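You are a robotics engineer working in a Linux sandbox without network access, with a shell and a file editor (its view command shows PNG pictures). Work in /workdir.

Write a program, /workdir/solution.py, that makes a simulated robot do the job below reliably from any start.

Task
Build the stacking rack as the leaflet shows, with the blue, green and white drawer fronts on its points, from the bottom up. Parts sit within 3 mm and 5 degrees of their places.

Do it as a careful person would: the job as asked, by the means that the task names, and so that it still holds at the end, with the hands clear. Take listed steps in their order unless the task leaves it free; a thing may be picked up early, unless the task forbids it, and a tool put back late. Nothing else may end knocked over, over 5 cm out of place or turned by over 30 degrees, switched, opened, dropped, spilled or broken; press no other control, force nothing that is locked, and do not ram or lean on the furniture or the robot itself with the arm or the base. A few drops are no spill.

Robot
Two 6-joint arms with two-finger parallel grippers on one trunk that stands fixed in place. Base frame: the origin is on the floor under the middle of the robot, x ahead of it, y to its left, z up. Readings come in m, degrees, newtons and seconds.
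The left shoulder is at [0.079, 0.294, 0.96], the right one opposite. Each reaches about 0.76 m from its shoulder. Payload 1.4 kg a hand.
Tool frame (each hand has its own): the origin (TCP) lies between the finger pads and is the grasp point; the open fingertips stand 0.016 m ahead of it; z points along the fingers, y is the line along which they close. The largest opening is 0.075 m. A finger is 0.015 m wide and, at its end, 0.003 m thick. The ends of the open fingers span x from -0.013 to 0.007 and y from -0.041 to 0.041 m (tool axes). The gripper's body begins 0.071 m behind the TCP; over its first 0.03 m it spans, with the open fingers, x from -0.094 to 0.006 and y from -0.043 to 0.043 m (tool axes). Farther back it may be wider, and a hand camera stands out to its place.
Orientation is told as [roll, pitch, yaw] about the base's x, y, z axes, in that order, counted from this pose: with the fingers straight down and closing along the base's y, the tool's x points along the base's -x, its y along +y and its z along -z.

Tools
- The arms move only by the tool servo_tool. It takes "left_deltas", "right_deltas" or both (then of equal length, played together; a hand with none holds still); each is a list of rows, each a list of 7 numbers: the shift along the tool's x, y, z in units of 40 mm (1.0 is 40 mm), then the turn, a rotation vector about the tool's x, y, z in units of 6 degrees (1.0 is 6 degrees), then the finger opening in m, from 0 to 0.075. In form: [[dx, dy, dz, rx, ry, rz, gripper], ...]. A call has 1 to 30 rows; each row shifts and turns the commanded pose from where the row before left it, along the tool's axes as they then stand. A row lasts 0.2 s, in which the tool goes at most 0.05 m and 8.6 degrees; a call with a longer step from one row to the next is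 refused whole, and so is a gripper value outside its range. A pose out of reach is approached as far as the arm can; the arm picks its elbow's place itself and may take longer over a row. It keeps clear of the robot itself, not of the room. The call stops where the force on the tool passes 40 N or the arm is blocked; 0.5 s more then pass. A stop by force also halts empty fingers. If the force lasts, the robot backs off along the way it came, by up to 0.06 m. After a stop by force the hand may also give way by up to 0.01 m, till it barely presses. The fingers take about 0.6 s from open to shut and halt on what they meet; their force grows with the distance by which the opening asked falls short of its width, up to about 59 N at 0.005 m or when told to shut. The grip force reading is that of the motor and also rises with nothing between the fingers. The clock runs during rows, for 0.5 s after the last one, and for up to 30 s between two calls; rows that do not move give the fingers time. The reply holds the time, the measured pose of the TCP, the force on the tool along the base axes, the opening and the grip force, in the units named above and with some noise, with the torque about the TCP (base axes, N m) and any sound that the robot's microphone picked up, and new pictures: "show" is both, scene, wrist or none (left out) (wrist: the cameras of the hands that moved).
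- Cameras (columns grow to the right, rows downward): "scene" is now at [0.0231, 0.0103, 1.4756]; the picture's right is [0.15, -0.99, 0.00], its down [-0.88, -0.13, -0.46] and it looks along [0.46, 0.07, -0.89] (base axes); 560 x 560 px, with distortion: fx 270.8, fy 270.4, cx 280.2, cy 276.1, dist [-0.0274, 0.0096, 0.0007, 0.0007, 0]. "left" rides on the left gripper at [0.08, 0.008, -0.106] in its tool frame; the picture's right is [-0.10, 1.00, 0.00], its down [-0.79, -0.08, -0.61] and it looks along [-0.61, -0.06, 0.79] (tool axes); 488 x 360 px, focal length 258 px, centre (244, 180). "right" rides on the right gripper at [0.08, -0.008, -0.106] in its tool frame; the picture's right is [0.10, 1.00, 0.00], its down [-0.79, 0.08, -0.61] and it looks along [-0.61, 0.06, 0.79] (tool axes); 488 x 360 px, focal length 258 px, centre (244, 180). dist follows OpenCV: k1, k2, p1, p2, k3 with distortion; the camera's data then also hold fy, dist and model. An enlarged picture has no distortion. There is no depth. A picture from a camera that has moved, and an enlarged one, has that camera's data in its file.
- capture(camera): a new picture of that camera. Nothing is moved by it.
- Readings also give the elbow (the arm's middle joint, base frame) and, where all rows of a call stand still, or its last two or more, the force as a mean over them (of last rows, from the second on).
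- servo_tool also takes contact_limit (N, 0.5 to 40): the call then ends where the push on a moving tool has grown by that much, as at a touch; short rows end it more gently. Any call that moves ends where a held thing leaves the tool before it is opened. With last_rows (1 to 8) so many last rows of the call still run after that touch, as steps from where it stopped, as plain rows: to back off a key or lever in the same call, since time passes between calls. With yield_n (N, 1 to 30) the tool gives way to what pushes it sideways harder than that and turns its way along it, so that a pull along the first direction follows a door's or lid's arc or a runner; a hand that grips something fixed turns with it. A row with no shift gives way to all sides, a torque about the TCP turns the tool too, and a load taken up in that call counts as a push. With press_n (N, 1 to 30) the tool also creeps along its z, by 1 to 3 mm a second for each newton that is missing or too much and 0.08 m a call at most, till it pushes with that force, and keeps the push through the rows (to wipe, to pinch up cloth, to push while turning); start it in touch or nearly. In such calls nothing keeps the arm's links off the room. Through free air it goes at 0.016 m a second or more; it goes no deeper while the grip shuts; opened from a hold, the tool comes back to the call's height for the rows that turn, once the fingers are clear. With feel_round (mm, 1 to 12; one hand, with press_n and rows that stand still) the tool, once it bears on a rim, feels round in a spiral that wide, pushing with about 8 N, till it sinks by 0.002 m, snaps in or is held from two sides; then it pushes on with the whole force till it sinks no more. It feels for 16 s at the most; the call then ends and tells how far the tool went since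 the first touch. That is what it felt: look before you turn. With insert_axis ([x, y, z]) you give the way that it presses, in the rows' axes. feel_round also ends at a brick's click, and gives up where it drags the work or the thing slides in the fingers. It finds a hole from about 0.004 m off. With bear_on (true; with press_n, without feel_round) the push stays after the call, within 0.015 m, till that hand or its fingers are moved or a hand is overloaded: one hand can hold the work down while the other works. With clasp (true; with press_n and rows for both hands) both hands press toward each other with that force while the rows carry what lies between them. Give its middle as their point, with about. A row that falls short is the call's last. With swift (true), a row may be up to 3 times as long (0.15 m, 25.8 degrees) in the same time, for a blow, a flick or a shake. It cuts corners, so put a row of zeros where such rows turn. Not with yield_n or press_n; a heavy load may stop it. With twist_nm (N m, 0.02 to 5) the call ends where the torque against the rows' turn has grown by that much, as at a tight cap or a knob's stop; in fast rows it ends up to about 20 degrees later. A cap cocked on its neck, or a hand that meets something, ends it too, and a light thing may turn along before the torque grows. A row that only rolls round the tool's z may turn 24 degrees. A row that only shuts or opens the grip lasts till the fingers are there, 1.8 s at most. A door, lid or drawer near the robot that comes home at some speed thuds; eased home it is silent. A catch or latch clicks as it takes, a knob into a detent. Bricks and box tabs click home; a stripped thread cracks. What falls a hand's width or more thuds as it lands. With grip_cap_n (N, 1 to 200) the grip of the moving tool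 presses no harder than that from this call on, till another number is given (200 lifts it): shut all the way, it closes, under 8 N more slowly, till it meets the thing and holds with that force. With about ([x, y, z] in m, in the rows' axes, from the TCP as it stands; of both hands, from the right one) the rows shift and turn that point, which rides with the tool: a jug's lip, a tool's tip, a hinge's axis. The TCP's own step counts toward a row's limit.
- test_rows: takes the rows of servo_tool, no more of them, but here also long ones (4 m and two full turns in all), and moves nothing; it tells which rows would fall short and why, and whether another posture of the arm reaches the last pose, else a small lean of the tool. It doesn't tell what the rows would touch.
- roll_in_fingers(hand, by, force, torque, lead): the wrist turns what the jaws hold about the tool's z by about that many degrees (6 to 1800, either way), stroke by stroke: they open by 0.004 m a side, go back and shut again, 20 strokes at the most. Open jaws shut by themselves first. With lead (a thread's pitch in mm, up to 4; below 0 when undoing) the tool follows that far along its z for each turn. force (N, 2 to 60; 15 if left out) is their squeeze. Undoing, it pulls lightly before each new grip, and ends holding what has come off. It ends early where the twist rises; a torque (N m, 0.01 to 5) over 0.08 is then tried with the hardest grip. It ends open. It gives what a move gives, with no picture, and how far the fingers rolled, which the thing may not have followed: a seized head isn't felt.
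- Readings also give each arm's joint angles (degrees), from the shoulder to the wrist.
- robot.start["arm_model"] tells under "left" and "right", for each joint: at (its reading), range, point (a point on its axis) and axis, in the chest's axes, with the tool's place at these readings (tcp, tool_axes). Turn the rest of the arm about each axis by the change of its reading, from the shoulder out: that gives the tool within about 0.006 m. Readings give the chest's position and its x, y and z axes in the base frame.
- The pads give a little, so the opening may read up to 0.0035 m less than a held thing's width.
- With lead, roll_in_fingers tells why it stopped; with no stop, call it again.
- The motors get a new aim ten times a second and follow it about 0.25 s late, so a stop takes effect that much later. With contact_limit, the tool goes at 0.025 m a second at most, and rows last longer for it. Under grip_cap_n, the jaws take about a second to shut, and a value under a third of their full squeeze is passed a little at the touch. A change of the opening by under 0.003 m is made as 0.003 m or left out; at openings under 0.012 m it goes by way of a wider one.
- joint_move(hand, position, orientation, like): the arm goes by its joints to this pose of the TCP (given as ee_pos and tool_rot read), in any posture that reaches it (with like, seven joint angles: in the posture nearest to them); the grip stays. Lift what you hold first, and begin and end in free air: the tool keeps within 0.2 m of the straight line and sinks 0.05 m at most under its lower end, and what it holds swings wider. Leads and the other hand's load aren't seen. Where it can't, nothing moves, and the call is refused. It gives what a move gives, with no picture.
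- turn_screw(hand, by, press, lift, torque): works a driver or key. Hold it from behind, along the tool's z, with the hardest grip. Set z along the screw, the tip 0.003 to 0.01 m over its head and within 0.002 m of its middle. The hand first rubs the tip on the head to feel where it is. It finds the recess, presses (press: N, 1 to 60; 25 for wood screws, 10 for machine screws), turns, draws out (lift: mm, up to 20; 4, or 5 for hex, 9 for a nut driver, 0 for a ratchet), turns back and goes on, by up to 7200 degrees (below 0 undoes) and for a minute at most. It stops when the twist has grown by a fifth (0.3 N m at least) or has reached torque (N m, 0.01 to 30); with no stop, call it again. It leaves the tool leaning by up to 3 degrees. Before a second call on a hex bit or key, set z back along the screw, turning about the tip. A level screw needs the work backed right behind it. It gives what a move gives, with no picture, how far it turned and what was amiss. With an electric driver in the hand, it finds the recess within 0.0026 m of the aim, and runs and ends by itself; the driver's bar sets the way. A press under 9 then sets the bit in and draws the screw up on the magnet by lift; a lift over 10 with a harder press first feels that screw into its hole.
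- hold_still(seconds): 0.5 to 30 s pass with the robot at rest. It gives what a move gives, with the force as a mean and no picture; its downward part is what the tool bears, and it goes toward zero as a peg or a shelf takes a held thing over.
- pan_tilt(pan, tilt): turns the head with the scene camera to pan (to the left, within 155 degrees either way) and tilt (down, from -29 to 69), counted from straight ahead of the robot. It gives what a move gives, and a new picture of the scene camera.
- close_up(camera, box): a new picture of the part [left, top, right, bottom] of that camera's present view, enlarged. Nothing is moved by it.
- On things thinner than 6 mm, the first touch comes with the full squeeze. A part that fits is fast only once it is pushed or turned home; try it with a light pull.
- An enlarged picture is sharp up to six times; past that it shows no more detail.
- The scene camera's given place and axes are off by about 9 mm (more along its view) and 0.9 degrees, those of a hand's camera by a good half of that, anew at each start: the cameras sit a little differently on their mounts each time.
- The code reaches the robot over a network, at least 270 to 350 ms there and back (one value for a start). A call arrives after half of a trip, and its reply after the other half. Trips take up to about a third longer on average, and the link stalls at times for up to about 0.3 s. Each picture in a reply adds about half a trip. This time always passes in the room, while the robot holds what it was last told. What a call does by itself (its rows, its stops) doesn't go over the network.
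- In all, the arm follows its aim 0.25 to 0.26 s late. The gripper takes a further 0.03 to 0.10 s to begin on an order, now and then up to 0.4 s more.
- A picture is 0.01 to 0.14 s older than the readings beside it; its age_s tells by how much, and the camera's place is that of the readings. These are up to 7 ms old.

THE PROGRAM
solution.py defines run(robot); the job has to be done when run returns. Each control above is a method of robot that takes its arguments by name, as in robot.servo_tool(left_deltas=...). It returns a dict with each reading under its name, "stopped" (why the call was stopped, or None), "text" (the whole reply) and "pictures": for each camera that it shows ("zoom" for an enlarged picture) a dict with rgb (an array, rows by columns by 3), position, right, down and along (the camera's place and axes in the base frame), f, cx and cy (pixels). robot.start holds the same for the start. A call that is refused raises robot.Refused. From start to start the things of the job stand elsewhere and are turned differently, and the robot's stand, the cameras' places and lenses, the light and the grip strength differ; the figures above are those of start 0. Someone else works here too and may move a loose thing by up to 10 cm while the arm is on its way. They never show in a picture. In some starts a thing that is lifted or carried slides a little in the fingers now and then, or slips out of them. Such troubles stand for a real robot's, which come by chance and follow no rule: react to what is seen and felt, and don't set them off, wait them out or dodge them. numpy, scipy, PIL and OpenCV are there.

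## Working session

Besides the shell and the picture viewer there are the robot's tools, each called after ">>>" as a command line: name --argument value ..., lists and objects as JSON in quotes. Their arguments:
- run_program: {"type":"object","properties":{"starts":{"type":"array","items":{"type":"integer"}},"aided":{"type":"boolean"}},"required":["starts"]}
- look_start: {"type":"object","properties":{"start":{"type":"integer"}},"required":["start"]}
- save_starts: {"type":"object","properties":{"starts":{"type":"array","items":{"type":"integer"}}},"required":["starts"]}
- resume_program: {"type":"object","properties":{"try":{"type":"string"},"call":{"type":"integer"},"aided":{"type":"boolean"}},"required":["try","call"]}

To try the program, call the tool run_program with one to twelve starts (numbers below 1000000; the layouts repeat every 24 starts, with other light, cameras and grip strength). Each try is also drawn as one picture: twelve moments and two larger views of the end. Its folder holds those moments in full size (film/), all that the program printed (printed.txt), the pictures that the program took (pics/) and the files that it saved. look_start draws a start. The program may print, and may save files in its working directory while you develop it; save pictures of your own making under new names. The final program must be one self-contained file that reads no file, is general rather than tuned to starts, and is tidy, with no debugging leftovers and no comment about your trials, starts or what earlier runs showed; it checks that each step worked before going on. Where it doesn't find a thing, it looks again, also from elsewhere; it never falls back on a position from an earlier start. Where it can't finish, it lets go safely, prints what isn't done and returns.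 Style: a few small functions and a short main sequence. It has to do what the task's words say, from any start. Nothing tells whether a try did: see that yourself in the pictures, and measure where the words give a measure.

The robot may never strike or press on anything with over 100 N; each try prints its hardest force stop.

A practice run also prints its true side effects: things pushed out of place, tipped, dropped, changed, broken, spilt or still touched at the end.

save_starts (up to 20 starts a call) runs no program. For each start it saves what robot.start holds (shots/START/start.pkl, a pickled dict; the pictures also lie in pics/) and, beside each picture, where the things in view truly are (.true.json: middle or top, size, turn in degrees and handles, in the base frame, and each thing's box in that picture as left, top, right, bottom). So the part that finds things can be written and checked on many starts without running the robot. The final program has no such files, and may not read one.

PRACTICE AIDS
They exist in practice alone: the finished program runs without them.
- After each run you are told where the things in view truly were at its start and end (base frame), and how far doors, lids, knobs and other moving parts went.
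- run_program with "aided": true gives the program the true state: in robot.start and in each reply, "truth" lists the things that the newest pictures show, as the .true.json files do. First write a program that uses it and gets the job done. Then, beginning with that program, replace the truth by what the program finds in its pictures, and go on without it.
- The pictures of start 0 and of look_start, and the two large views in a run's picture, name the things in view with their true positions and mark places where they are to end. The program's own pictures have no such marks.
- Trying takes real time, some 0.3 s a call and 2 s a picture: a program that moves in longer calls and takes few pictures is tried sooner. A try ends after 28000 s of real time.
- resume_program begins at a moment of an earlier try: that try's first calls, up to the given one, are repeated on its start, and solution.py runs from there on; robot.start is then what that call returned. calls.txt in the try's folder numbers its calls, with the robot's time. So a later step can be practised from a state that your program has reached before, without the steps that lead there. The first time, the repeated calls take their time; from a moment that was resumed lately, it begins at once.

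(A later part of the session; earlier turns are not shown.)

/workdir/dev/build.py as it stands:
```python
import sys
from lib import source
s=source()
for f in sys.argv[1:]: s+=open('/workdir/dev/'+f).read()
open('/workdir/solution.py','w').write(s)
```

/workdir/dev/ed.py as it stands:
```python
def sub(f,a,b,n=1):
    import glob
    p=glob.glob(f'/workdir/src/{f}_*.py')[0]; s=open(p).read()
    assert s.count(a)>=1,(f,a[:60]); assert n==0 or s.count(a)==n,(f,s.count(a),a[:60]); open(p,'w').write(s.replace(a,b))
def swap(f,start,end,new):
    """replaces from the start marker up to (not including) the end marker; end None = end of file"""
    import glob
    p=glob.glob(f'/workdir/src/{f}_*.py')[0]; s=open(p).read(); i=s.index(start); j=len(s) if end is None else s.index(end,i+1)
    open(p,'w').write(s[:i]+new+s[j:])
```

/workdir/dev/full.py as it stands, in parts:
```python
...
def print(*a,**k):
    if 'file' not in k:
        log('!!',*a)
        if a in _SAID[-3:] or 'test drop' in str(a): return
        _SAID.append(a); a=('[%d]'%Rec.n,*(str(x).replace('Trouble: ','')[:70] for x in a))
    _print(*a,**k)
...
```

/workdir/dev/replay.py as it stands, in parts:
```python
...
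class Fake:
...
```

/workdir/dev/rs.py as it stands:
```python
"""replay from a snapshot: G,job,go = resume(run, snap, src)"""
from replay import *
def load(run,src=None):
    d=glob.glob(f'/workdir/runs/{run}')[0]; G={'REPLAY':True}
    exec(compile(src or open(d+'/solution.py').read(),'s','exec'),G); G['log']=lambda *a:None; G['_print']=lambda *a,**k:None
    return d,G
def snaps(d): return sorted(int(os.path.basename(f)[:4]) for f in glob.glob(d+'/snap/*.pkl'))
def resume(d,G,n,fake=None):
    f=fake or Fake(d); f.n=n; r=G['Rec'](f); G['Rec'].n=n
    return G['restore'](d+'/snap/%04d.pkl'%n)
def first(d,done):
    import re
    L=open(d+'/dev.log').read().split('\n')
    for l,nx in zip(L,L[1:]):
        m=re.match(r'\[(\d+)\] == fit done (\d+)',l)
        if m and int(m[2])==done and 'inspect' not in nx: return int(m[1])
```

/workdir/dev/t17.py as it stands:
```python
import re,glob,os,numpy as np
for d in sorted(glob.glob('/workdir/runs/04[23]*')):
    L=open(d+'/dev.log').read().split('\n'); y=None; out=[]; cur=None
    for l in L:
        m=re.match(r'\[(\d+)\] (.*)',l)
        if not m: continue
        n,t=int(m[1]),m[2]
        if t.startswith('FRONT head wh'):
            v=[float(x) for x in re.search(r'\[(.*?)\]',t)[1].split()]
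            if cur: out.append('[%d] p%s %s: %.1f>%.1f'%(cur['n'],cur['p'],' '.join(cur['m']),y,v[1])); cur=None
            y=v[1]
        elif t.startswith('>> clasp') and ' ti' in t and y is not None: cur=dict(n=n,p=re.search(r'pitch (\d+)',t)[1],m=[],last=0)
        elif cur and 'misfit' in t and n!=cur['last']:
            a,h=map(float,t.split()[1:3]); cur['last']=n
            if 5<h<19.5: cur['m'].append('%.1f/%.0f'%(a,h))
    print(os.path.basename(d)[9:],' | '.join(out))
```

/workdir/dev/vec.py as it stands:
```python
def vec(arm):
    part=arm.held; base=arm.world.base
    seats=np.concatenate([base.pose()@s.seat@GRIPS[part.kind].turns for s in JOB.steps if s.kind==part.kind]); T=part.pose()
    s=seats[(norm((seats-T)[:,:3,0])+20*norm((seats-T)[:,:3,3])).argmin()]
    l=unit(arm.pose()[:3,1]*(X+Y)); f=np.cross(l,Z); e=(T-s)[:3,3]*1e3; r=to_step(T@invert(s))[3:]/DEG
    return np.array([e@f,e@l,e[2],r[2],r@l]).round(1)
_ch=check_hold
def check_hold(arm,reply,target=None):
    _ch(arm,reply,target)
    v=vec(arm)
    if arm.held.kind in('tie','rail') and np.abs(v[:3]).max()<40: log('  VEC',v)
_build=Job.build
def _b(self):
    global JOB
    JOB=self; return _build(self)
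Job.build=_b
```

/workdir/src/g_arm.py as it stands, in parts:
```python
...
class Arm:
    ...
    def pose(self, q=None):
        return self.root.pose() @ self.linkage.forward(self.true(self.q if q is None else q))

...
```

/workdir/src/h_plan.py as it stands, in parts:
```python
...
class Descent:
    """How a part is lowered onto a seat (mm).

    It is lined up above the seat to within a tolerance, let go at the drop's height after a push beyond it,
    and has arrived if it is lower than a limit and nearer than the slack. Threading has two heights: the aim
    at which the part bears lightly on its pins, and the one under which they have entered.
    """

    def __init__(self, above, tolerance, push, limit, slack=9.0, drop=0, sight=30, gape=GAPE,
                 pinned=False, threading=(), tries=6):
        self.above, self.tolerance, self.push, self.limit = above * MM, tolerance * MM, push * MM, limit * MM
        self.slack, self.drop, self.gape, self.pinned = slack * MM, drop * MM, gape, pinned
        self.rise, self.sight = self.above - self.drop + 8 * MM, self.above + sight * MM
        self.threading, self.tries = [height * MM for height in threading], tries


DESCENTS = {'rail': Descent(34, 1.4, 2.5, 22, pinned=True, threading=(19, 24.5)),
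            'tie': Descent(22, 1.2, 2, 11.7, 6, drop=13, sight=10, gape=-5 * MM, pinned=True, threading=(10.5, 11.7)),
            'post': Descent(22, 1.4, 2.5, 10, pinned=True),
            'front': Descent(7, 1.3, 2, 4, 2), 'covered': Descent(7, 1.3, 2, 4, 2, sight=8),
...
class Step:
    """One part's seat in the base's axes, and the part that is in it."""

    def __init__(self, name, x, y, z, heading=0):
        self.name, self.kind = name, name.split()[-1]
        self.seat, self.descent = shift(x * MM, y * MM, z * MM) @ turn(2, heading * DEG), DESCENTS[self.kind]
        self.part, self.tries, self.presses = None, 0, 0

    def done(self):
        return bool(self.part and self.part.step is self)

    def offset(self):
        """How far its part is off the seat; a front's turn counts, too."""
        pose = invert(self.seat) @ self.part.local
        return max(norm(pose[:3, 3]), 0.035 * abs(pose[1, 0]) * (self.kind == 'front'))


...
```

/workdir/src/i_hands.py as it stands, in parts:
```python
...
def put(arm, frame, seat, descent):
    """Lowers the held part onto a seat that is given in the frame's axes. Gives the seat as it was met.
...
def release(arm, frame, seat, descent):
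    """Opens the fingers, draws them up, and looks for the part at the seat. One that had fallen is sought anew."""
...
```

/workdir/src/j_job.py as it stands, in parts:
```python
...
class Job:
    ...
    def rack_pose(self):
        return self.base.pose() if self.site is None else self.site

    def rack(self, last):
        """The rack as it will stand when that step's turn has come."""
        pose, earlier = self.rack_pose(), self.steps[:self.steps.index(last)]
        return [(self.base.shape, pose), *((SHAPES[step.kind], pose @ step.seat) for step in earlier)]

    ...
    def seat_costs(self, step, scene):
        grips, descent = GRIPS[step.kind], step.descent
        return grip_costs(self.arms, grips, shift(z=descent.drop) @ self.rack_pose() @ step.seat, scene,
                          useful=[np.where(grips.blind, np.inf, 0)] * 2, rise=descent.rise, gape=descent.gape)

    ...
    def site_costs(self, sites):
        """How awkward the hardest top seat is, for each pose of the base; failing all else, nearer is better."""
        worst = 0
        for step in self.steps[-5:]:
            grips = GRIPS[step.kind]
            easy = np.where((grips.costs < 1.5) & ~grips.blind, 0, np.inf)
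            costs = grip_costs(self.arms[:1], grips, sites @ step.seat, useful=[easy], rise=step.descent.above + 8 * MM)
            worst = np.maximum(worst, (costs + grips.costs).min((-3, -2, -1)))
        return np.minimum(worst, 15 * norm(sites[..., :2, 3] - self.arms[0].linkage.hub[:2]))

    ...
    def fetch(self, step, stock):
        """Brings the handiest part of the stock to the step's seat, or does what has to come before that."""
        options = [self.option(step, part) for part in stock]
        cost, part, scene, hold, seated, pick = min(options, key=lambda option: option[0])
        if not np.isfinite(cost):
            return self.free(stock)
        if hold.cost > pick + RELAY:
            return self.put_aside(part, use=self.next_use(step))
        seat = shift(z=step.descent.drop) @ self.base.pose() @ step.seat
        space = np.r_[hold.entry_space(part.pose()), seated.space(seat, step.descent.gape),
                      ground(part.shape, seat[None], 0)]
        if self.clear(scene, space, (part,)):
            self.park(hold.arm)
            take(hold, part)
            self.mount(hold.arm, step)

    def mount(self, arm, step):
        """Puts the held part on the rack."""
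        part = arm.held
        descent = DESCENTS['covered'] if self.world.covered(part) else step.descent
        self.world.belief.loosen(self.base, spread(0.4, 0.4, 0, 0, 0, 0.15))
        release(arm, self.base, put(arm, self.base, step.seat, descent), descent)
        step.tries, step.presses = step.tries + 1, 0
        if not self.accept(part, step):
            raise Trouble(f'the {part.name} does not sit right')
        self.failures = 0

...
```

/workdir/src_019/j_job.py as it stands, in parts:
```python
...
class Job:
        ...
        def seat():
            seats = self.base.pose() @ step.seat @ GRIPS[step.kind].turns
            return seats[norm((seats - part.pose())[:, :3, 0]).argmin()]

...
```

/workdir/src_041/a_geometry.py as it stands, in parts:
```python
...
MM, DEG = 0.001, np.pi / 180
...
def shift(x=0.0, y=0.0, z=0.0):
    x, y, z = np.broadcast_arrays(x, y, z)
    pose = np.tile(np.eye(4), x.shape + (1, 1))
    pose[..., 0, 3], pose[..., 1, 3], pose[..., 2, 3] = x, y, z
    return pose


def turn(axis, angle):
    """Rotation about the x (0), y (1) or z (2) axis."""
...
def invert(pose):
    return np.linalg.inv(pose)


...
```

```bash
cd /workdir; cp -r src src_043; cd dev; grep -n "step\.seat\|self\.seat" ../src/*.py | cut -c1-170; cat > /tmp/e.py <<'E'
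from ed import *
sub('h','''    at which the part bears lightly on its pins, and the one under which they have entered.
''','''    at which the part bears lightly on its pins, and the one under which they have entered. With a lean
    (degrees) the part is held tilted away from the rack's middle, which keeps the fingers off the front.
''')
sub('h','''threading=(), tries=6):''','''threading=(), tries=6, lean=0):''')
sub('h','''        self.threading, self.tries = [height * MM for height in threading], tries''',
'''        self.threading, self.tries, self.lean = [height * MM for height in threading], tries, lean * DEG''')
sub('h','''            'tie': Descent(22, 1.2, 2, 11.7, 6, drop=13, sight=10, gape=-5 * MM, pinned=True, threading=(10.5, 11.7)),
''','''            'tie': Descent(22, 1.2, 2, 11.7, 6, drop=13, sight=10, gape=-5 * MM, pinned=True, threading=(10.5, 11.7),
                           lean=7),
''')
sub('h','''    """One part's seat in the base's axes, and the part that is in it."""''','''    """One part's seat in the base's axes, the pose in which it is brought there, and the part that is in it."""''')
sub('h','''        self.part, self.tries, self.presses = None, 0, 0
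''','''        self.aim = self.seat @ turn(0, -np.sign(y) * self.descent.lean)
        self.part, self.tries, self.presses = None, 0, 0
''')
sub('j','''shift(z=descent.drop) @ self.rack_pose() @ step.seat, scene,''','''shift(z=descent.drop) @ self.rack_pose() @ step.aim, scene,''')
sub('j','''grips, sites @ step.seat, useful''','''grips, sites @ step.aim, useful''')
sub('j','''seat = shift(z=step.descent.drop) @ self.base.pose() @ step.seat''','''seat = shift(z=step.descent.drop) @ self.base.pose() @ step.aim''')
sub('j','''        release(arm, self.base, put(arm, self.base, step.seat, descent), descent)
''','''        met = put(arm, self.base, step.aim, descent)
        release(arm, self.base, step.seat @ invert(step.aim) @ met, descent)
''')
E
PYTHONPATH=. python3 /tmp/e.py; python3 build.py; python3 lint.py; python3 - <<'E'
from rs import *
def S(n): return ''.join(open(f).read() for f in sorted(glob.glob('/workdir/%s/*.py'%n)))+''.join(open(f).read() for f in('hooks.py','full.py','vec.py'))
for d in sorted(glob.glob('/workdir/runs/043*')):
    d,G=load(os.path.basename(d),S('src')); f=Fake(d); r=G['Rec'](f)
    job=G['restore'](d+'/snap/%04d.pkl'%snaps(d)[-1]); out=[]
    for st in job.steps[-2:]:
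        o=[]
        for lean in (0,7,10):
            st.aim=st.seat@G['turn'](0,-np.sign(st.seat[1,3])*lean*G['DEG'])
            c=job.seat_costs(st,G['Scene'](job.world,job.rack(st)))+G['GRIPS']['tie'].costs; o.append('%.1f'%c.min())
        out.append('/'.join(o))
    print(d[-3:],*out,end='; ')
E
```

```text
../src/c_filter.py:91:        return self.shape, self.parent.pose() @ self.step.seat if self.step else self.pose()
../src/e_world.py:50:        rails = [other.step.seat[2, 3] for other in self.known() if other.kind == 'rail' and other.step]
../src/e_world.py:55:        tops = {round(part.step.seat[2, 3] + 2 * part.shape.solids[0, 5], 3) for part in self.known() if part.step}
../src/h_plan.py:190:        self.seat, self.descent = shift(x * MM, y * MM, z * MM) @ turn(2, heading * DEG), DESCENTS[self.kind]
../src/h_plan.py:198:        pose = invert(self.seat) @ self.part.local
../src/j_job.py:117:        return [(self.base.shape, pose), *((SHAPES[step.kind], pose @ step.seat) for step in earlier)]
../src/j_job.py:129:        return grip_costs(self.arms, grips, shift(z=descent.drop) @ self.rack_pose() @ step.seat, scene,
../src/j_job.py:134:        seats = self.seat_costs(step, Scene(self.world, self.rack(step)))
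../src/j_job.py:230:            costs = grip_costs(self.arms[:1], grips, sites @ step.seat, useful=[easy], rise=step.descent.above + 8 * MM)
../src/j_job.py:333:        far = {step: norm((self.base.pose() @ step.seat)[:2, 3] - self.arms[0].linkage.hub[:2]) for step in left}
../src/j_job.py:348:        picks, seats = self.picks(part, scene, grips), self.seat_costs(step, scene)
../src/j_job.py:364:        seat = shift(z=step.descent.drop) @ self.base.pose() @ step.seat
../src/j_job.py:377:        release(arm, self.base, put(arm, self.base, step.seat, descent), descent)
../src/j_job.py:384:        seats = self.base.pose() @ step.seat @ GRIPS[step.kind].turns
lines 2224 over120 []
unused top ['run']
unused methods []
unused attrs []
long route 28
360 0.5/0.8/0.9 0.3/0.2/0.1; 361 0.4/0.5/0.6 0.3/0.2/0.1; 362 0.6/1.0/1.2 0.3/0.2/0.1; 363 0.7/1.2/1.6 0.3/0.2/0.1; 364 0.6/0.8/0.9 0.4/0.2/0.2; 365 0.6/0.9/1.0 0.4/0.2/0.2; 366 0.9/1.3/1.3 0.3/0.2/0.1; 367 0.5/0.9/1.0 0.3/0.2/0.1; 368 0.9/1.3/1.5 0.4/0.2/0.1; 369 0.9/1.3/1.6 0.3/0.2/0.1; 370 0.6/0.9/1.1 0.4/0.2/0.1; 371 0.6/1.0/1.3 0.3/0.2/0.1; 
```

```bash
cd /workdir/dev; python3 build.py hooks.py full.py vec.py
```

```text
(no output)
```

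>>> run_program --starts '[372,373,374,375,376,377,384,385,386,387,392,393]' --aided true

```text
start 372: the program ran to its end; ended at 1209 s after 510 calls; force stops 0; side effects: none; picture: runs/044_start372/film.png
truly, at the start (base frame, m): rack base middle [0.563, 0.286, 0.764], turned -113.0 degrees; pointed rail middle [0.323, -0.028, 0.751], turned -8.0 degrees; pointed rail middle [0.394, -0.049, 0.751], turned -5.0 degrees; blue slab front middle [0.49, 0.604, 0.761], turned -94.0 degrees; rack post middle [0.295, -0.158, 0.785], turned -73.0 degrees; rack post middle [0.429, -0.163, 0.785], turned -88.0 degrees; rack post middle [0.601, -0.109, 0.785], turned -76.0 degrees; rack post middle [0.498, -0.132, 0.785], turned -120.0 degrees; pointed rail middle [0.448, 0.01, 0.751], turned 2.0 degrees; pointed rail middle [0.523, 0.003, 0.751], turned -19.0 degrees; rack post middle [0.37, -0.18, 0.785], turned -83.0 degrees; rack post middle [0.417, -0.213, 0.785], turned -83.0 degrees; rack post middle [0.496, -0.177, 0.785], turned -76.0 degrees; rack post middle [0.643, -0.236, 0.785], turned -67.0 degrees; pointed rail middle [0.671, 0.031, 0.751], turned -75.0 degrees; pointed rail middle [0.553, -0.307, 0.751], turned 85.0 degrees
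truly, at the end (base frame, m): rack base middle [0.498, 0.317, 0.764], turned -150.0 degrees; pointed rail middle [0.572, 0.36, 0.771], turned 30.0 degrees; pointed rail middle [0.424, 0.275, 0.771], turned 30.0 degrees; blue slab front middle [0.498, 0.318, 0.803], turned -150.0 degrees; rack post middle [0.456, 0.22, 0.817], turned -88.0 degrees; rack post middle [0.456, 0.22, 0.891], turned -44.0 degrees; rack post middle [0.392, 0.33, 0.817], turned 32.0 degrees; pointed rail middle [0.572, 0.36, 0.845], turned 30.0 degrees; pointed rail middle [0.424, 0.275, 0.845], turned 30.0 degrees; green slab front middle [0.498, 0.317, 0.877], turned -150.0 degrees; rack post middle [0.54, 0.415, 0.817], turned 70.0 degrees; rack post middle [0.604, 0.304, 0.891], turned -66.0 degrees; rack post middle [0.54, 0.415, 0.891], turned 59.0 degrees; rack post middle [0.392, 0.331, 0.891], turned 71.0 degrees; pointed rail middle [0.424, 0.275, 0.919], turned -150.0 degrees; pointed rail middle [0.572, 0.36, 0.919], turned 30.0 degrees
[510] The rack is built.

start 373: the program ran to its end; ended at 1208 s after 522 calls; force stops 0; side effects: none; picture: runs/044_start373/film.png
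truly, at the start (base frame, m): rack base middle [0.509, 0.286, 0.764], turned -95.0 degrees; pointed rail middle [0.304, -0.015, 0.751], turned -8.0 degrees; pointed rail middle [0.439, 0.036, 0.751], turned -12.0 degrees; blue slab front middle [0.474, 0.578, 0.761], turned -90.0 degrees; rack post middle [0.311, -0.146, 0.785], turned -122.0 degrees; rack post middle [0.444, -0.08, 0.785], turned -89.0 degrees; rack post middle [0.456, -0.138, 0.785], turned -96.0 degrees; rack post middle [0.619, -0.141, 0.785], turned -58.0 degrees; pointed rail middle [0.681, -0.063, 0.751], turned 86.0 degrees; pointed rail middle [0.523, -0.01, 0.751], turned -5.0 degrees; green slab front middle [0.615, 0.605, 0.761], turned -81.0 degrees; rack post middle [0.352, -0.211, 0.785], turned -105.0 degrees; rack post middle [0.539, -0.156, 0.785], turned -106.0 degrees; rack post middle [0.438, -0.208, 0.785], turned -123.0 degrees; rack post middle [0.533, -0.21, 0.785], turned -109.0 degrees; pointed rail middle [0.754, 0.16, 0.751], turned -62.0 degrees
truly, at the end (base frame, m): rack base middle [0.499, 0.383, 0.764], turned -139.0 degrees; pointed rail middle [0.564, 0.438, 0.771], turned 41.0 degrees; pointed rail middle [0.435, 0.327, 0.771], turned 41.0 degrees; blue slab front middle [0.499, 0.384, 0.803], turned -139.0 degrees; rack post middle [0.522, 0.487, 0.817], turned 66.0 degrees; rack post middle [0.393, 0.376, 0.817], turned 51.0 degrees; rack post middle [0.393, 0.375, 0.891], turned 58.0 degrees; pointed rail middle [0.435, 0.327, 0.919], turned 40.0 degrees; pointed rail middle [0.564, 0.438, 0.845], turned 41.0 degrees; green slab front middle [0.499, 0.382, 0.877], turned -139.0 degrees; rack post middle [0.477, 0.279, 0.817], turned -93.0 degrees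; rack post middle [0.523, 0.486, 0.891], turned 28.0 degrees; rack post middle [0.605, 0.389, 0.891], turned -97.0 degrees; rack post middle [0.476, 0.278, 0.891], turned -107.0 degrees; pointed rail middle [0.435, 0.327, 0.845], turned -139.0 degrees; pointed rail middle [0.564, 0.438, 0.919], turned 40.0 degrees
[33] the tie is not where it was expected.
[522] The rack is built.

start 374: the program ran to its end; ended at 1325 s after 533 calls; force stops 0; side effects: none; picture: runs/044_start374/film.png
truly, at the start (base frame, m): rack base middle [0.511, 0.251, 0.764], turned 168.0 degrees; pointed rail middle [0.285, -0.08, 0.751], turned 3.0 degrees; pointed rail middle [0.337, -0.078, 0.751], turned 3.0 degrees; blue slab front middle [0.429, 0.498, 0.761], turned -91.0 degrees; rack post middle [0.303, -0.197, 0.785], turned -72.0 degrees; rack post middle [0.363, -0.202, 0.785], turned -80.0 degrees; rack post middle [0.568, -0.18, 0.785], turned -66.0 degrees; rack post middle [0.478, -0.14, 0.785], turned -59.0 degrees; pointed rail middle [0.404, -0.064, 0.751], turned 0.0 degrees; pointed rail middle [0.482, 0.016, 0.751], turned 180.0 degrees; green slab front middle [0.575, 0.51, 0.761], turned -94.0 degrees; rack post middle [0.248, -0.286, 0.785], turned -80.0 degrees; rack post middle [0.429, -0.307, 0.785], turned -105.0 degrees; rack post middle [0.366, -0.255, 0.785], turned -102.0 degrees; rack post middle [0.517, -0.196, 0.785], turned -109.0 degrees; pointed rail middle [0.737, 0.116, 0.751], turned 133.0 degrees
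truly, at the end (base frame, m): rack base middle [0.426, 0.235, 0.764], turned -159.0 degrees; pointed rail middle [0.506, 0.265, 0.771], turned 21.0 degrees; pointed rail middle [0.347, 0.204, 0.771], turned 21.0 degrees; blue slab front middle [0.425, 0.236, 0.803], turned -159.0 degrees; rack post middle [0.482, 0.325, 0.817], turned 78.0 degrees; rack post middle [0.37, 0.145, 0.891], turned 23.0 degrees; rack post middle [0.37, 0.145, 0.817], turned 47.0 degrees; pointed rail middle [0.506, 0.265, 0.845], turned 21.0 degrees; pointed rail middle [0.347, 0.205, 0.845], turned -159.0 degrees; green slab front middle [0.427, 0.235, 0.877], turned -159.0 degrees; rack post middle [0.482, 0.325, 0.891], turned 112.0 degrees; rack post middle [0.323, 0.264, 0.891], turned -81.0 degrees; rack post middle [0.528, 0.206, 0.891], turned -100.0 degrees; rack post middle [0.324, 0.264, 0.817], turned -13.0 degrees; pointed rail middle [0.346, 0.204, 0.919], turned 21.0 degrees; pointed rail middle [0.505, 0.266, 0.919], turned -159.0 degrees
[494] the left arm has no clear path.
[533] The rack is built.

start 375: the program ran to its end; ended at 1261 s after 521 calls; force stops 0; side effects: none; picture: runs/044_start375/film.png
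truly, at the start (base frame, m): rack base middle [0.481, 0.272, 0.764], turned 87.0 degrees; pointed rail middle [0.273, 0.048, 0.751], turned 0.0 degrees; pointed rail middle [0.378, 0.037, 0.751], turned 157.0 degrees; blue slab front middle [0.438, 0.597, 0.761], turned -87.0 degrees; rack post middle [0.272, -0.159, 0.785], turned -107.0 degrees; rack post middle [0.342, -0.115, 0.785], turned -87.0 degrees; rack post middle [0.503, -0.092, 0.785], turned -123.0 degrees; rack post middle [0.627, -0.097, 0.785], turned -96.0 degrees; pointed rail middle [0.335, -0.32, 0.751], turned 91.0 degrees; pointed rail middle [0.45, -0.01, 0.751], turned 0.0 degrees; green slab front middle [0.566, 0.621, 0.761], turned 82.0 degrees; rack post middle [0.418, -0.143, 0.785], turned -68.0 degrees; rack post middle [0.462, -0.259, 0.785], turned -77.0 degrees; rack post middle [0.395, -0.098, 0.785], turned -102.0 degrees; rack post middle [0.535, -0.232, 0.785], turned -61.0 degrees; pointed rail middle [0.499, 0.029, 0.751], turned 177.0 degrees
truly, at the end (base frame, m): rack base middle [0.435, 0.31, 0.764], turned 60.0 degrees; pointed rail middle [0.477, 0.383, 0.845], turned 60.0 degrees; pointed rail middle [0.477, 0.384, 0.771], turned -120.0 degrees; blue slab front middle [0.434, 0.31, 0.803], turned -119.0 degrees; rack post middle [0.448, 0.204, 0.817], turned -129.0 degrees; rack post middle [0.532, 0.352, 0.891], turned -112.0 degrees; rack post middle [0.448, 0.204, 0.891], turned -81.0 degrees; pointed rail middle [0.392, 0.235, 0.919], turned 60.0 degrees; pointed rail middle [0.393, 0.236, 0.771], turned 60.0 degrees; green slab front middle [0.435, 0.309, 0.877], turned 60.0 degrees; rack post middle [0.337, 0.268, 0.817], turned 73.0 degrees; rack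 post middle [0.421, 0.415, 0.891], turned -58.0 degrees; rack post middle [0.421, 0.415, 0.817], turned -69.0 degrees; rack post middle [0.337, 0.267, 0.891], turned 48.0 degrees; pointed rail middle [0.393, 0.236, 0.845], turned -120.0 degrees; pointed rail middle [0.477, 0.384, 0.919], turned -120.0 degrees
[96] the rail is not where it was expected.
[521] The rack is built.

start 376: the program ran to its end; ended at 1710 s after 705 calls; force stops 0; side effects: none; picture: runs/044_start376/film.png
truly, at the start (base frame, m): rack base middle [0.496, 0.31, 0.764], turned -86.0 degrees; pointed rail middle [0.297, 0.127, 0.751], turned 179.0 degrees; pointed rail middle [0.503, 0.135, 0.751], turned -84.0 degrees; blue slab front middle [0.486, 0.608, 0.761], turned -89.0 degrees; rack post middle [0.33, -0.082, 0.785], turned -83.0 degrees; rack post middle [0.371, -0.091, 0.785], turned -90.0 degrees; rack post middle [0.436, -0.096, 0.785], turned -53.0 degrees; rack post middle [0.594, -0.099, 0.785], turned -110.0 degrees; pointed rail middle [0.422, 0.022, 0.751], turned 115.0 degrees; pointed rail middle [0.717, 0.1, 0.751], turned 38.0 degrees; green slab front middle [0.619, 0.612, 0.761], turned -96.0 degrees; rack post middle [0.365, -0.202, 0.785], turned -65.0 degrees; rack post middle [0.412, -0.14, 0.785], turned -80.0 degrees; rack post middle [0.539, -0.113, 0.785], turned -127.0 degrees; rack post middle [0.651, -0.122, 0.785], turned -90.0 degrees; pointed rail middle [0.475, -0.293, 0.751], turned 97.0 degrees
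truly, at the end (base frame, m): rack base middle [0.447, 0.23, 0.764], turned -41.0 degrees; pointed rail middle [0.383, 0.286, 0.771], turned -41.0 degrees; pointed rail middle [0.383, 0.286, 0.845], turned -41.0 degrees; blue slab front middle [0.447, 0.23, 0.803], turned -41.0 degrees; rack post middle [0.553, 0.223, 0.817], turned -8.0 degrees; rack post middle [0.47, 0.126, 0.817], turned -143.0 degrees; pointed rail middle [0.511, 0.175, 0.771], turned 139.0 degrees; pointed rail middle [0.511, 0.175, 0.845], turned 140.0 degrees; green slab front middle [0.448, 0.23, 0.877], turned -41.0 degrees; rack post middle [0.554, 0.223, 0.891], turned 44.0 degrees; rack post middle [0.341, 0.237, 0.817], turned -136.0 degrees; rack post middle [0.47, 0.126, 0.891], turned -119.0 degrees; rack post middle [0.34, 0.237, 0.891], turned -52.0 degrees; pointed rail middle [0.512, 0.175, 0.919], turned 139.0 degrees; pointed rail middle [0.383, 0.286, 0.919], turned -41.0 degrees; white slab front middle [0.493, 0.491, 0.761], turned 122.0 degrees
[544] the left arm fell short: stopped in row 11 (left hand): the held thing
[586] the tie is not where it was expected.
[596] the tie lies otherwise than it seemed.
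[704] Giving up: the work makes no headway.
[705] Not fitted: white front, tie.

start 377: the program ran to its end; ended at 1215 s after 490 calls; force stops 0; side effects: none; picture: runs/044_start377/film.png
truly, at the start (base frame, m): rack base middle [0.556, 0.17, 0.764], turned 172.0 degrees; pointed rail middle [0.298, -0.217, 0.751], turned 166.0 degrees; pointed rail middle [0.367, -0.101, 0.751], turned 4.0 degrees; blue slab front middle [0.464, 0.514, 0.761], turned -90.0 degrees; rack post middle [0.369, -0.218, 0.785], turned -83.0 degrees; rack post middle [0.514, -0.202, 0.785], turned -53.0 degrees; rack post middle [0.43, -0.236, 0.785], turned -55.0 degrees; rack post middle [0.517, -0.256, 0.785], turned -87.0 degrees; pointed rail middle [0.463, -0.046, 0.751], turned -19.0 degrees; pointed rail middle [0.407, -0.381, 0.751], turned -96.0 degrees; green slab front middle [0.599, 0.475, 0.761], turned -96.0 degrees; rack post middle [0.371, -0.269, 0.785], turned -56.0 degrees; rack post middle [0.42, -0.288, 0.785], turned -91.0 degrees; rack post middle [0.573, -0.22, 0.785], turned -93.0 degrees; rack post middle [0.538, -0.295, 0.785], turned -80.0 degrees; pointed rail middle [0.591, -0.11, 0.751], turned 3.0 degrees
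truly, at the end (base frame, m): rack base middle [0.49, 0.156, 0.764], turned -162.0 degrees; pointed rail middle [0.571, 0.182, 0.845], turned -162.0 degrees; pointed rail middle [0.571, 0.183, 0.771], turned 18.0 degrees; blue slab front middle [0.49, 0.157, 0.803], turned -162.0 degrees; rack post middle [0.591, 0.122, 0.817], turned -96.0 degrees; rack post middle [0.552, 0.243, 0.891], turned 57.0 degrees; rack post middle [0.552, 0.243, 0.817], turned 68.0 degrees; rack post middle [0.39, 0.192, 0.891], turned 21.0 degrees; pointed rail middle [0.41, 0.131, 0.771], turned 18.0 degrees; pointed rail middle [0.409, 0.13, 0.845], turned 18.0 degrees; green slab front middle [0.49, 0.157, 0.877], turned -162.0 degrees; rack post middle [0.591, 0.121, 0.891], turned -54.0 degrees; rack post middle [0.429, 0.069, 0.817], turned 46.0 degrees; rack post middle [0.39, 0.191, 0.817], turned -38.0 degrees; rack post middle [0.429, 0.07, 0.891], turned 62.0 degrees; pointed rail middle [0.571, 0.182, 0.919], turned -162.0 degrees
[490] The rack is built.

start 384: the program ran to its end; ended at 1421 s after 602 calls; force stops 0; side effects: none; picture: runs/044_start384/film.png
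truly, at the start (base frame, m): rack base middle [0.588, 0.299, 0.764], turned -93.0 degrees; pointed rail middle [0.446, 0.032, 0.751], turned 77.0 degrees; pointed rail middle [0.564, -0.056, 0.751], turned -94.0 degrees; blue slab front middle [0.524, 0.576, 0.761], turned -86.0 degrees; rack post middle [0.37, -0.079, 0.785], turned -122.0 degrees; rack post middle [0.426, -0.055, 0.785], turned -61.0 degrees; rack post middle [0.517, -0.158, 0.785], turned -93.0 degrees; rack post middle [0.627, -0.151, 0.785], turned -101.0 degrees; pointed rail middle [0.486, 0.101, 0.751], turned -90.0 degrees; pointed rail middle [0.446, -0.306, 0.751], turned 77.0 degrees; green slab front middle [0.655, 0.57, 0.761], turned -85.0 degrees; rack post middle [0.404, -0.132, 0.785], turned -107.0 degrees; rack post middle [0.465, -0.166, 0.785], turned -115.0 degrees; rack post middle [0.507, -0.206, 0.785], turned -89.0 degrees; rack post middle [0.653, -0.212, 0.785], turned -54.0 degrees; pointed rail middle [0.765, 0.176, 0.751], turned 44.0 degrees
truly, at the end (base frame, m): rack base middle [0.481, 0.276, 0.764], turned -52.0 degrees; pointed rail middle [0.429, 0.343, 0.771], turned 128.0 degrees; pointed rail middle [0.429, 0.343, 0.845], turned -52.0 degrees; blue slab front middle [0.482, 0.276, 0.803], turned -51.0 degrees; rack post middle [0.484, 0.169, 0.817], turned -124.0 degrees; rack post middle [0.584, 0.248, 0.891], turned -7.0 degrees; rack post middle [0.479, 0.382, 0.891], turned -27.0 degrees; pointed rail middle [0.534, 0.209, 0.919], turned -52.0 degrees; pointed rail middle [0.429, 0.343, 0.919], turned 128.0 degrees; green slab front middle [0.481, 0.277, 0.877], turned -52.0 degrees; rack post middle [0.378, 0.303, 0.817], turned -152.0 degrees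; rack post middle [0.484, 0.169, 0.891], turned -85.0 degrees; rack post middle [0.378, 0.303, 0.891], turned -4.0 degrees; pointed rail middle [0.534, 0.209, 0.845], turned 128.0 degrees; pointed rail middle [0.534, 0.209, 0.771], turned 128.0 degrees; white slab front middle [0.48, 0.276, 0.951], turned -52.0 degrees
[55] the right arm fell short: stopped in row 8 (right hand): the held thin
[602] The rack is built.

start 385: the program ran to its end; ended at 1255 s after 529 calls; force stops 0; side effects: none; picture: runs/044_start385/film.png
truly, at the start (base frame, m): rack base middle [0.511, 0.203, 0.764], turned -97.0 degrees; pointed rail middle [0.293, -0.057, 0.751], turned 139.0 degrees; pointed rail middle [0.404, -0.068, 0.751], turned -3.0 degrees; blue slab front middle [0.429, 0.494, 0.761], turned -91.0 degrees; rack post middle [0.303, -0.165, 0.785], turned -85.0 degrees; rack post middle [0.386, -0.187, 0.785], turned -84.0 degrees; rack post middle [0.559, -0.199, 0.785], turned -91.0 degrees; rack post middle [0.475, -0.213, 0.785], turned -57.0 degrees; pointed rail middle [0.522, -0.346, 0.751], turned 36.0 degrees; pointed rail middle [0.473, -0.036, 0.751], turned -2.0 degrees; green slab front middle [0.579, 0.534, 0.761], turned -91.0 degrees; rack post middle [0.259, -0.22, 0.785], turned -106.0 degrees; rack post middle [0.314, -0.286, 0.785], turned -72.0 degrees; rack post middle [0.373, -0.289, 0.785], turned -110.0 degrees; rack post middle [0.4, -0.242, 0.785], turned -75.0 degrees; pointed rail middle [0.531, -0.071, 0.751], turned 175.0 degrees
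truly, at the end (base frame, m): rack base middle [0.417, 0.221, 0.764], turned -51.0 degrees; pointed rail middle [0.471, 0.155, 0.771], turned -51.0 degrees; pointed rail middle [0.364, 0.288, 0.771], turned 129.0 degrees; blue slab front middle [0.416, 0.221, 0.803], turned -51.0 degrees; rack post middle [0.315, 0.247, 0.817], turned -121.0 degrees; rack post middle [0.421, 0.115, 0.891], turned -68.0 degrees; rack post middle [0.421, 0.115, 0.817], turned -5.0 degrees; pointed rail middle [0.47, 0.154, 0.919], turned 129.0 degrees; pointed rail middle [0.471, 0.155, 0.845], turned 129.0 degrees; green slab front middle [0.418, 0.221, 0.877], turned -52.0 degrees; rack post middle [0.314, 0.247, 0.891], turned 4.0 degrees; rack post middle [0.521, 0.195, 0.891], turned 27.0 degrees; pointed rail middle [0.364, 0.287, 0.845], turned -51.0 degrees; pointed rail middle [0.364, 0.288, 0.919], turned -51.0 degrees; white slab front middle [0.417, 0.221, 0.951], turned -52.0 degrees; tie bar middle [0.368, 0.181, 0.926], turned -51.0 degrees
[39] the left arm fell short: stopped in row 5 (left hand): the held thing 
[122] the rail is not where it was expected.
[529] The rack is built.

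start 386: the program ran to its end; ended at 1578 s after 629 calls; force stops 0; side effects: none; picture: runs/044_start386/film.png
truly, at the start (base frame, m): rack base middle [0.51, 0.265, 0.764], turned -91.0 degrees; pointed rail middle [0.337, -0.011, 0.751], turned -1.0 degrees; pointed rail middle [0.441, 0.049, 0.751], turned 12.0 degrees; blue slab front middle [0.473, 0.554, 0.761], turned -89.0 degrees; rack post middle [0.451, -0.068, 0.785], turned -108.0 degrees; rack post middle [0.376, -0.139, 0.785], turned -107.0 degrees; rack post middle [0.46, -0.132, 0.785], turned -86.0 degrees; rack post middle [0.602, -0.062, 0.785], turned -119.0 degrees; pointed rail middle [0.702, 0.044, 0.751], turned -6.0 degrees; pointed rail middle [0.503, 0.033, 0.751], turned 2.0 degrees; green slab front middle [0.624, 0.575, 0.761], turned -86.0 degrees; rack post middle [0.297, -0.127, 0.785], turned -103.0 degrees; rack post middle [0.426, -0.243, 0.785], turned -69.0 degrees; rack post middle [0.626, -0.135, 0.785], turned -101.0 degrees; rack post middle [0.536, -0.209, 0.785], turned -67.0 degrees; pointed rail middle [0.613, 0.054, 0.751], turned -1.0 degrees
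truly, at the end (base frame, m): rack base middle [0.41, 0.243, 0.764], turned -46.0 degrees; pointed rail middle [0.47, 0.182, 0.771], turned 134.0 degrees; pointed rail middle [0.47, 0.182, 0.845], turned 134.0 degrees; blue slab front middle [0.409, 0.242, 0.803], turned -45.0 degrees; rack post middle [0.424, 0.138, 0.817], turned -178.0 degrees; rack post middle [0.305, 0.259, 0.817], turned -86.0 degrees; rack post middle [0.515, 0.227, 0.891], turned -46.0 degrees; pointed rail middle [0.351, 0.304, 0.919], turned 135.0 degrees; pointed rail middle [0.351, 0.304, 0.771], turned 135.0 degrees; green slab front middle [0.411, 0.244, 0.877], turned -46.0 degrees; rack post middle [0.305, 0.259, 0.891], turned -55.0 degrees; rack post middle [0.424, 0.138, 0.891], turned -17.0 degrees; pointed rail middle [0.469, 0.182, 0.919], turned 134.0 degrees; pointed rail middle [0.351, 0.304, 0.845], turned 135.0 degrees; white slab front middle [0.41, 0.244, 0.951], turned -46.0 degrees; tie bar middle [0.365, 0.199, 0.926], turned -46.0 degrees
[230] the left arm fell short: stopped in row 5 (left hand): the held thing 
[433] the rail is not where it was expected.
[471] the left arm fell short: stopped in row 8 (left hand): the held thing 
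[596] the left arm fell short: stopped in row 6 (left hand): the held thing 
[629] The rack is built.

start 387: the program ran to its end; ended at 1164 s after 496 calls; force stops 0; side effects: none; picture: runs/044_start387/film.png
truly, at the start (base frame, m): rack base middle [0.495, 0.3, 0.764], turned -90.0 degrees; pointed rail middle [0.356, 0.051, 0.751], turned 19.0 degrees; pointed rail middle [0.286, -0.004, 0.751], turned 1.0 degrees; blue slab front middle [0.479, 0.636, 0.761], turned -87.0 degrees; rack post middle [0.344, -0.107, 0.785], turned -118.0 degrees; rack post middle [0.446, -0.108, 0.785], turned -99.0 degrees; rack post middle [0.509, -0.094, 0.785], turned -107.0 degrees; rack post middle [0.558, -0.102, 0.785], turned -77.0 degrees; pointed rail middle [0.457, 0.013, 0.751], turned 156.0 degrees; pointed rail middle [0.75, 0.241, 0.751], turned -112.0 degrees; green slab front middle [0.62, 0.657, 0.761], turned -101.0 degrees; rack post middle [0.35, -0.172, 0.785], turned -80.0 degrees; rack post middle [0.491, -0.198, 0.785], turned -86.0 degrees; rack post middle [0.618, -0.15, 0.785], turned -67.0 degrees; rack post middle [0.569, -0.163, 0.785], turned -77.0 degrees; pointed rail middle [0.549, 0.037, 0.751], turned 169.0 degrees
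truly, at the end (base frame, m): rack base middle [0.408, 0.233, 0.764], turned -56.0 degrees; pointed rail middle [0.455, 0.162, 0.771], turned 124.0 degrees; pointed rail middle [0.362, 0.304, 0.771], turned 124.0 degrees; blue slab front middle [0.409, 0.232, 0.803], turned -56.0 degrees; rack post middle [0.308, 0.268, 0.817], turned -152.0 degrees; rack post middle [0.509, 0.197, 0.891], turned 5.0 degrees; pointed rail middle [0.456, 0.162, 0.845], turned -57.0 degrees; pointed rail middle [0.362, 0.304, 0.919], turned -56.0 degrees; green slab front middle [0.408, 0.232, 0.877], turned -56.0 degrees; rack post middle [0.402, 0.127, 0.817], turned -139.0 degrees; rack post middle [0.402, 0.127, 0.891], turned -93.0 degrees; rack post middle [0.308, 0.268, 0.891], turned -2.0 degrees; pointed rail middle [0.361, 0.304, 0.845], turned -56.0 degrees; pointed rail middle [0.455, 0.162, 0.919], turned -57.0 degrees; white slab front middle [0.408, 0.233, 0.951], turned -57.0 degrees; tie bar middle [0.462, 0.268, 0.926], turned -57.0 degrees
[63] the base is not where it was expected.
[496] The rack is built.

start 392: the program ran to its end; ended at 1317 s after 565 calls; force stops 0; side effects: none; picture: runs/044_start392/film.png
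truly, at the start (base frame, m): rack base middle [0.738, 0.089, 0.764], turned -3.0 degrees; pointed rail middle [0.402, -0.417, 0.751], turned 78.0 degrees; pointed rail middle [0.387, -0.118, 0.751], turned 0.0 degrees; blue slab front middle [0.472, 0.465, 0.761], turned -90.0 degrees; rack post middle [0.333, -0.243, 0.785], turned -114.0 degrees; rack post middle [0.337, -0.162, 0.785], turned -97.0 degrees; rack post middle [0.439, -0.24, 0.785], turned -88.0 degrees; rack post middle [0.498, -0.203, 0.785], turned -71.0 degrees; pointed rail middle [0.487, -0.082, 0.751], turned 7.0 degrees; pointed rail middle [0.523, 0.143, 0.751], turned 173.0 degrees; green slab front middle [0.598, 0.482, 0.761], turned 100.0 degrees; rack post middle [0.373, -0.321, 0.785], turned -86.0 degrees; rack post middle [0.296, -0.289, 0.785], turned -90.0 degrees; rack post middle [0.539, -0.195, 0.785], turned -85.0 degrees; rack post middle [0.544, -0.351, 0.785], turned -76.0 degrees; pointed rail middle [0.785, -0.159, 0.751], turned 49.0 degrees
truly, at the end (base frame, m): rack base middle [0.478, 0.217, 0.764], turned 22.0 degrees; pointed rail middle [0.557, 0.248, 0.919], turned 21.0 degrees; pointed rail middle [0.557, 0.248, 0.845], turned 22.0 degrees; blue slab front middle [0.479, 0.218, 0.803], turned -158.0 degrees; rack post middle [0.533, 0.307, 0.817], turned 45.0 degrees; rack post middle [0.58, 0.188, 0.891], turned -94.0 degrees; rack post middle [0.422, 0.126, 0.817], turned 27.0 degrees; pointed rail middle [0.399, 0.185, 0.771], turned 22.0 degrees; pointed rail middle [0.557, 0.248, 0.771], turned -158.0 degrees; green slab front middle [0.479, 0.216, 0.877], turned 22.0 degrees; rack post middle [0.376, 0.245, 0.891], turned -79.0 degrees; rack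 post middle [0.533, 0.307, 0.891], turned 94.0 degrees; rack post middle [0.375, 0.245, 0.817], turned 1.0 degrees; rack post middle [0.422, 0.126, 0.891], turned -21.0 degrees; pointed rail middle [0.399, 0.186, 0.919], turned 21.0 degrees; pointed rail middle [0.399, 0.185, 0.845], turned 21.0 degrees
[144] the rail is not where it was expected.
[565] The rack is built.

start 393: the program ran to its end; ended at 1256 s after 506 calls; force stops 0; side effects: none; picture: runs/044_start393/film.png
truly, at the start (base frame, m): rack base middle [0.519, 0.113, 0.764], turned -81.0 degrees; pointed rail middle [0.3, -0.081, 0.751], turned 3.0 degrees; pointed rail middle [0.365, -0.046, 0.751], turned 8.0 degrees; blue slab front middle [0.465, 0.417, 0.761], turned -91.0 degrees; rack post middle [0.371, -0.256, 0.785], turned -119.0 degrees; rack post middle [0.415, -0.236, 0.785], turned -79.0 degrees; rack post middle [0.5, -0.143, 0.785], turned -86.0 degrees; rack post middle [0.63, -0.194, 0.785], turned -80.0 degrees; pointed rail middle [0.43, -0.117, 0.751], turned -4.0 degrees; pointed rail middle [0.759, 0.069, 0.751], turned 142.0 degrees; green slab front middle [0.614, 0.417, 0.761], turned -106.0 degrees; rack post middle [0.317, -0.244, 0.785], turned -127.0 degrees; rack post middle [0.469, -0.23, 0.785], turned -114.0 degrees; rack post middle [0.543, -0.226, 0.785], turned -74.0 degrees; rack post middle [0.513, -0.291, 0.785], turned -91.0 degrees; pointed rail middle [0.63, -0.096, 0.751], turned 89.0 degrees
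truly, at the end (base frame, m): rack base middle [0.47, 0.129, 0.764], turned -52.0 degrees; pointed rail middle [0.523, 0.063, 0.771], turned 128.0 degrees; pointed rail middle [0.418, 0.196, 0.771], turned 128.0 degrees; blue slab front middle [0.471, 0.129, 0.803], turned -52.0 degrees; rack post middle [0.574, 0.102, 0.891], turned -22.0 degrees; rack post middle [0.473, 0.023, 0.891], turned 4.0 degrees; rack post middle [0.367, 0.157, 0.891], turned -53.0 degrees; pointed rail middle [0.418, 0.196, 0.845], turned 128.0 degrees; pointed rail middle [0.418, 0.197, 0.919], turned 128.0 degrees; green slab front middle [0.472, 0.129, 0.877], turned -52.0 degrees; rack post middle [0.367, 0.157, 0.817], turned -56.0 degrees; rack post middle [0.468, 0.236, 0.891], turned -2.0 degrees; rack post middle [0.473, 0.023, 0.817], turned -48.0 degrees; pointed rail middle [0.523, 0.062, 0.845], turned 128.0 degrees; pointed rail middle [0.523, 0.062, 0.919], turned 128.0 degrees; white slab front middle [0.47, 0.131, 0.951], turned -52.0 degrees
[506] The rack is built.
```

```bash
cd /workdir/dev; sed -i "s#'/workdir/runs/04\[23\]\*'#'/workdir/runs/'+__import__('sys').argv[1]#" t17.py; python3 t17.py '044*'; for d in ../runs/044*; do echo -n "x$(grep -c 'clasp.*wh3' $d/dev.log) "; done; echo; ./sm.sh '044*376' | grep -o 'wh3.*' | cut -c1-1800; ./sm.sh '044*374' | grep -o 'wh3.*' | cut -c1-500
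```

```text
372 [487] p10 1.3/11: 0.6>0.5
373 [500] p10 1.5/10: 1.2>0.9
374 [510] p18 0.9/10: 0.4>0.4
375 [471] p26 2.5/12 1.4/10: -0.4>0.2
376 
377 [466] p26 3.1/12 2.7/10: -0.2>-1.2
384 [556] p48 3.2/17 2.1/14 0.9/9: -1.1>-3.3
385 [505] p10 0.9/11: 0.3>0.8
386 [605] p26 1.9/13 2.1/9: -0.8>-0.6
387 [472] p26 2.0/14 1.8/10: 0.1>-0.2
392 [542] p10 1.0/10: -0.4>-0.4
393 [480] p10 1.2/13 1.3/9: -1.2>-0.8
x1 x1 x1 x2 x2 x1 x2 x1 x1 x2 x1 x1 
wh3 >..... S {wh3 [-0.1 0.2] } [514]L:ti4 >........... [532]L:ti5 > [543]STOP/SOUND stopped in ro.. held thing left the tool; the commanded pose [544]!! left arm fell short: stopped in row 11 (left hand): held thing left tool; commanded pos S [553]== seek done 18 <ti5 0.92/11 lean [0.42 0.16 0.92] tilt 37>.. [583]L:ti5 [586]!! tie is not where it was expected. S <ti5 0.73/10 lean [0.41 0.19 0.94] tilt 75>.. [594]L:ti5 <ti5 0.83/8 lean [0.39 0.19 0.93] tilt 40> [596]!! tie lies otherwise than it seemed. S [604]>> detect_rack  t=0.. [604]L:ti5 <ti5 0.88/15 lean [0.39 0.2 0.94] tilt 8> [606]!! tie lies otherwise than it seemed. S [614]>> detect_rack  t=0.... [614]L:wh3 >.... [628]L:ti5 <ti5 0.95/14 lean [0.41 0.22 0.93] tilt 99> [630]!! tie lies otherwise than it seemed. S <ti5 0.93/12 lean [0.38 0.19 0.94] tilt 134>.. [638]R:ti5 [641]!! tie is not where it was expected. S [650]>> detect_rack  t=0.. [650]R:ti5 <ti5 0.80/12 lean [0.38 0.2 0.87] tilt 4> [653]!! tie lies otherwise than it seemed. S <ti5 0.76/19 lean [0.36 0.19 0.9 ] tilt 41>.. [662]R:ti5 [667]!! tie is not where it was expected. S [676]>> detect_rack  t=0 <ti5 0.75/4 lean [0.38 0.18 0.89] tilt 33>.. [676]L:ti5 [681]!! tie is not where it was expected. S <ti5 0.72/10 lean [0.39 0.17 0.9 ] tilt 69>.. [689]L:ti5 [692]!! tie is not where it was expected. S <ti5 0.81/16 lean [0.38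 0.18 0.9 ] tilt 72>.. [700]L:ti5 [704]!! tie is not where it was expected. [704]!! Giving up: work makes no headway. [705]!! Not fitted: white front, tie. END calls 705 cpu 124
wh3 >.... S {wh3 [0.8 0.4] } [468]L:ti4 >.......... [486]L:ti5 > [494]!! left arm has no clear path. >.. S [510]L:ti5 >........ S {wh3 [1.1 0.4] } [533]!! The rack is built. END calls 533 cpu 81
```

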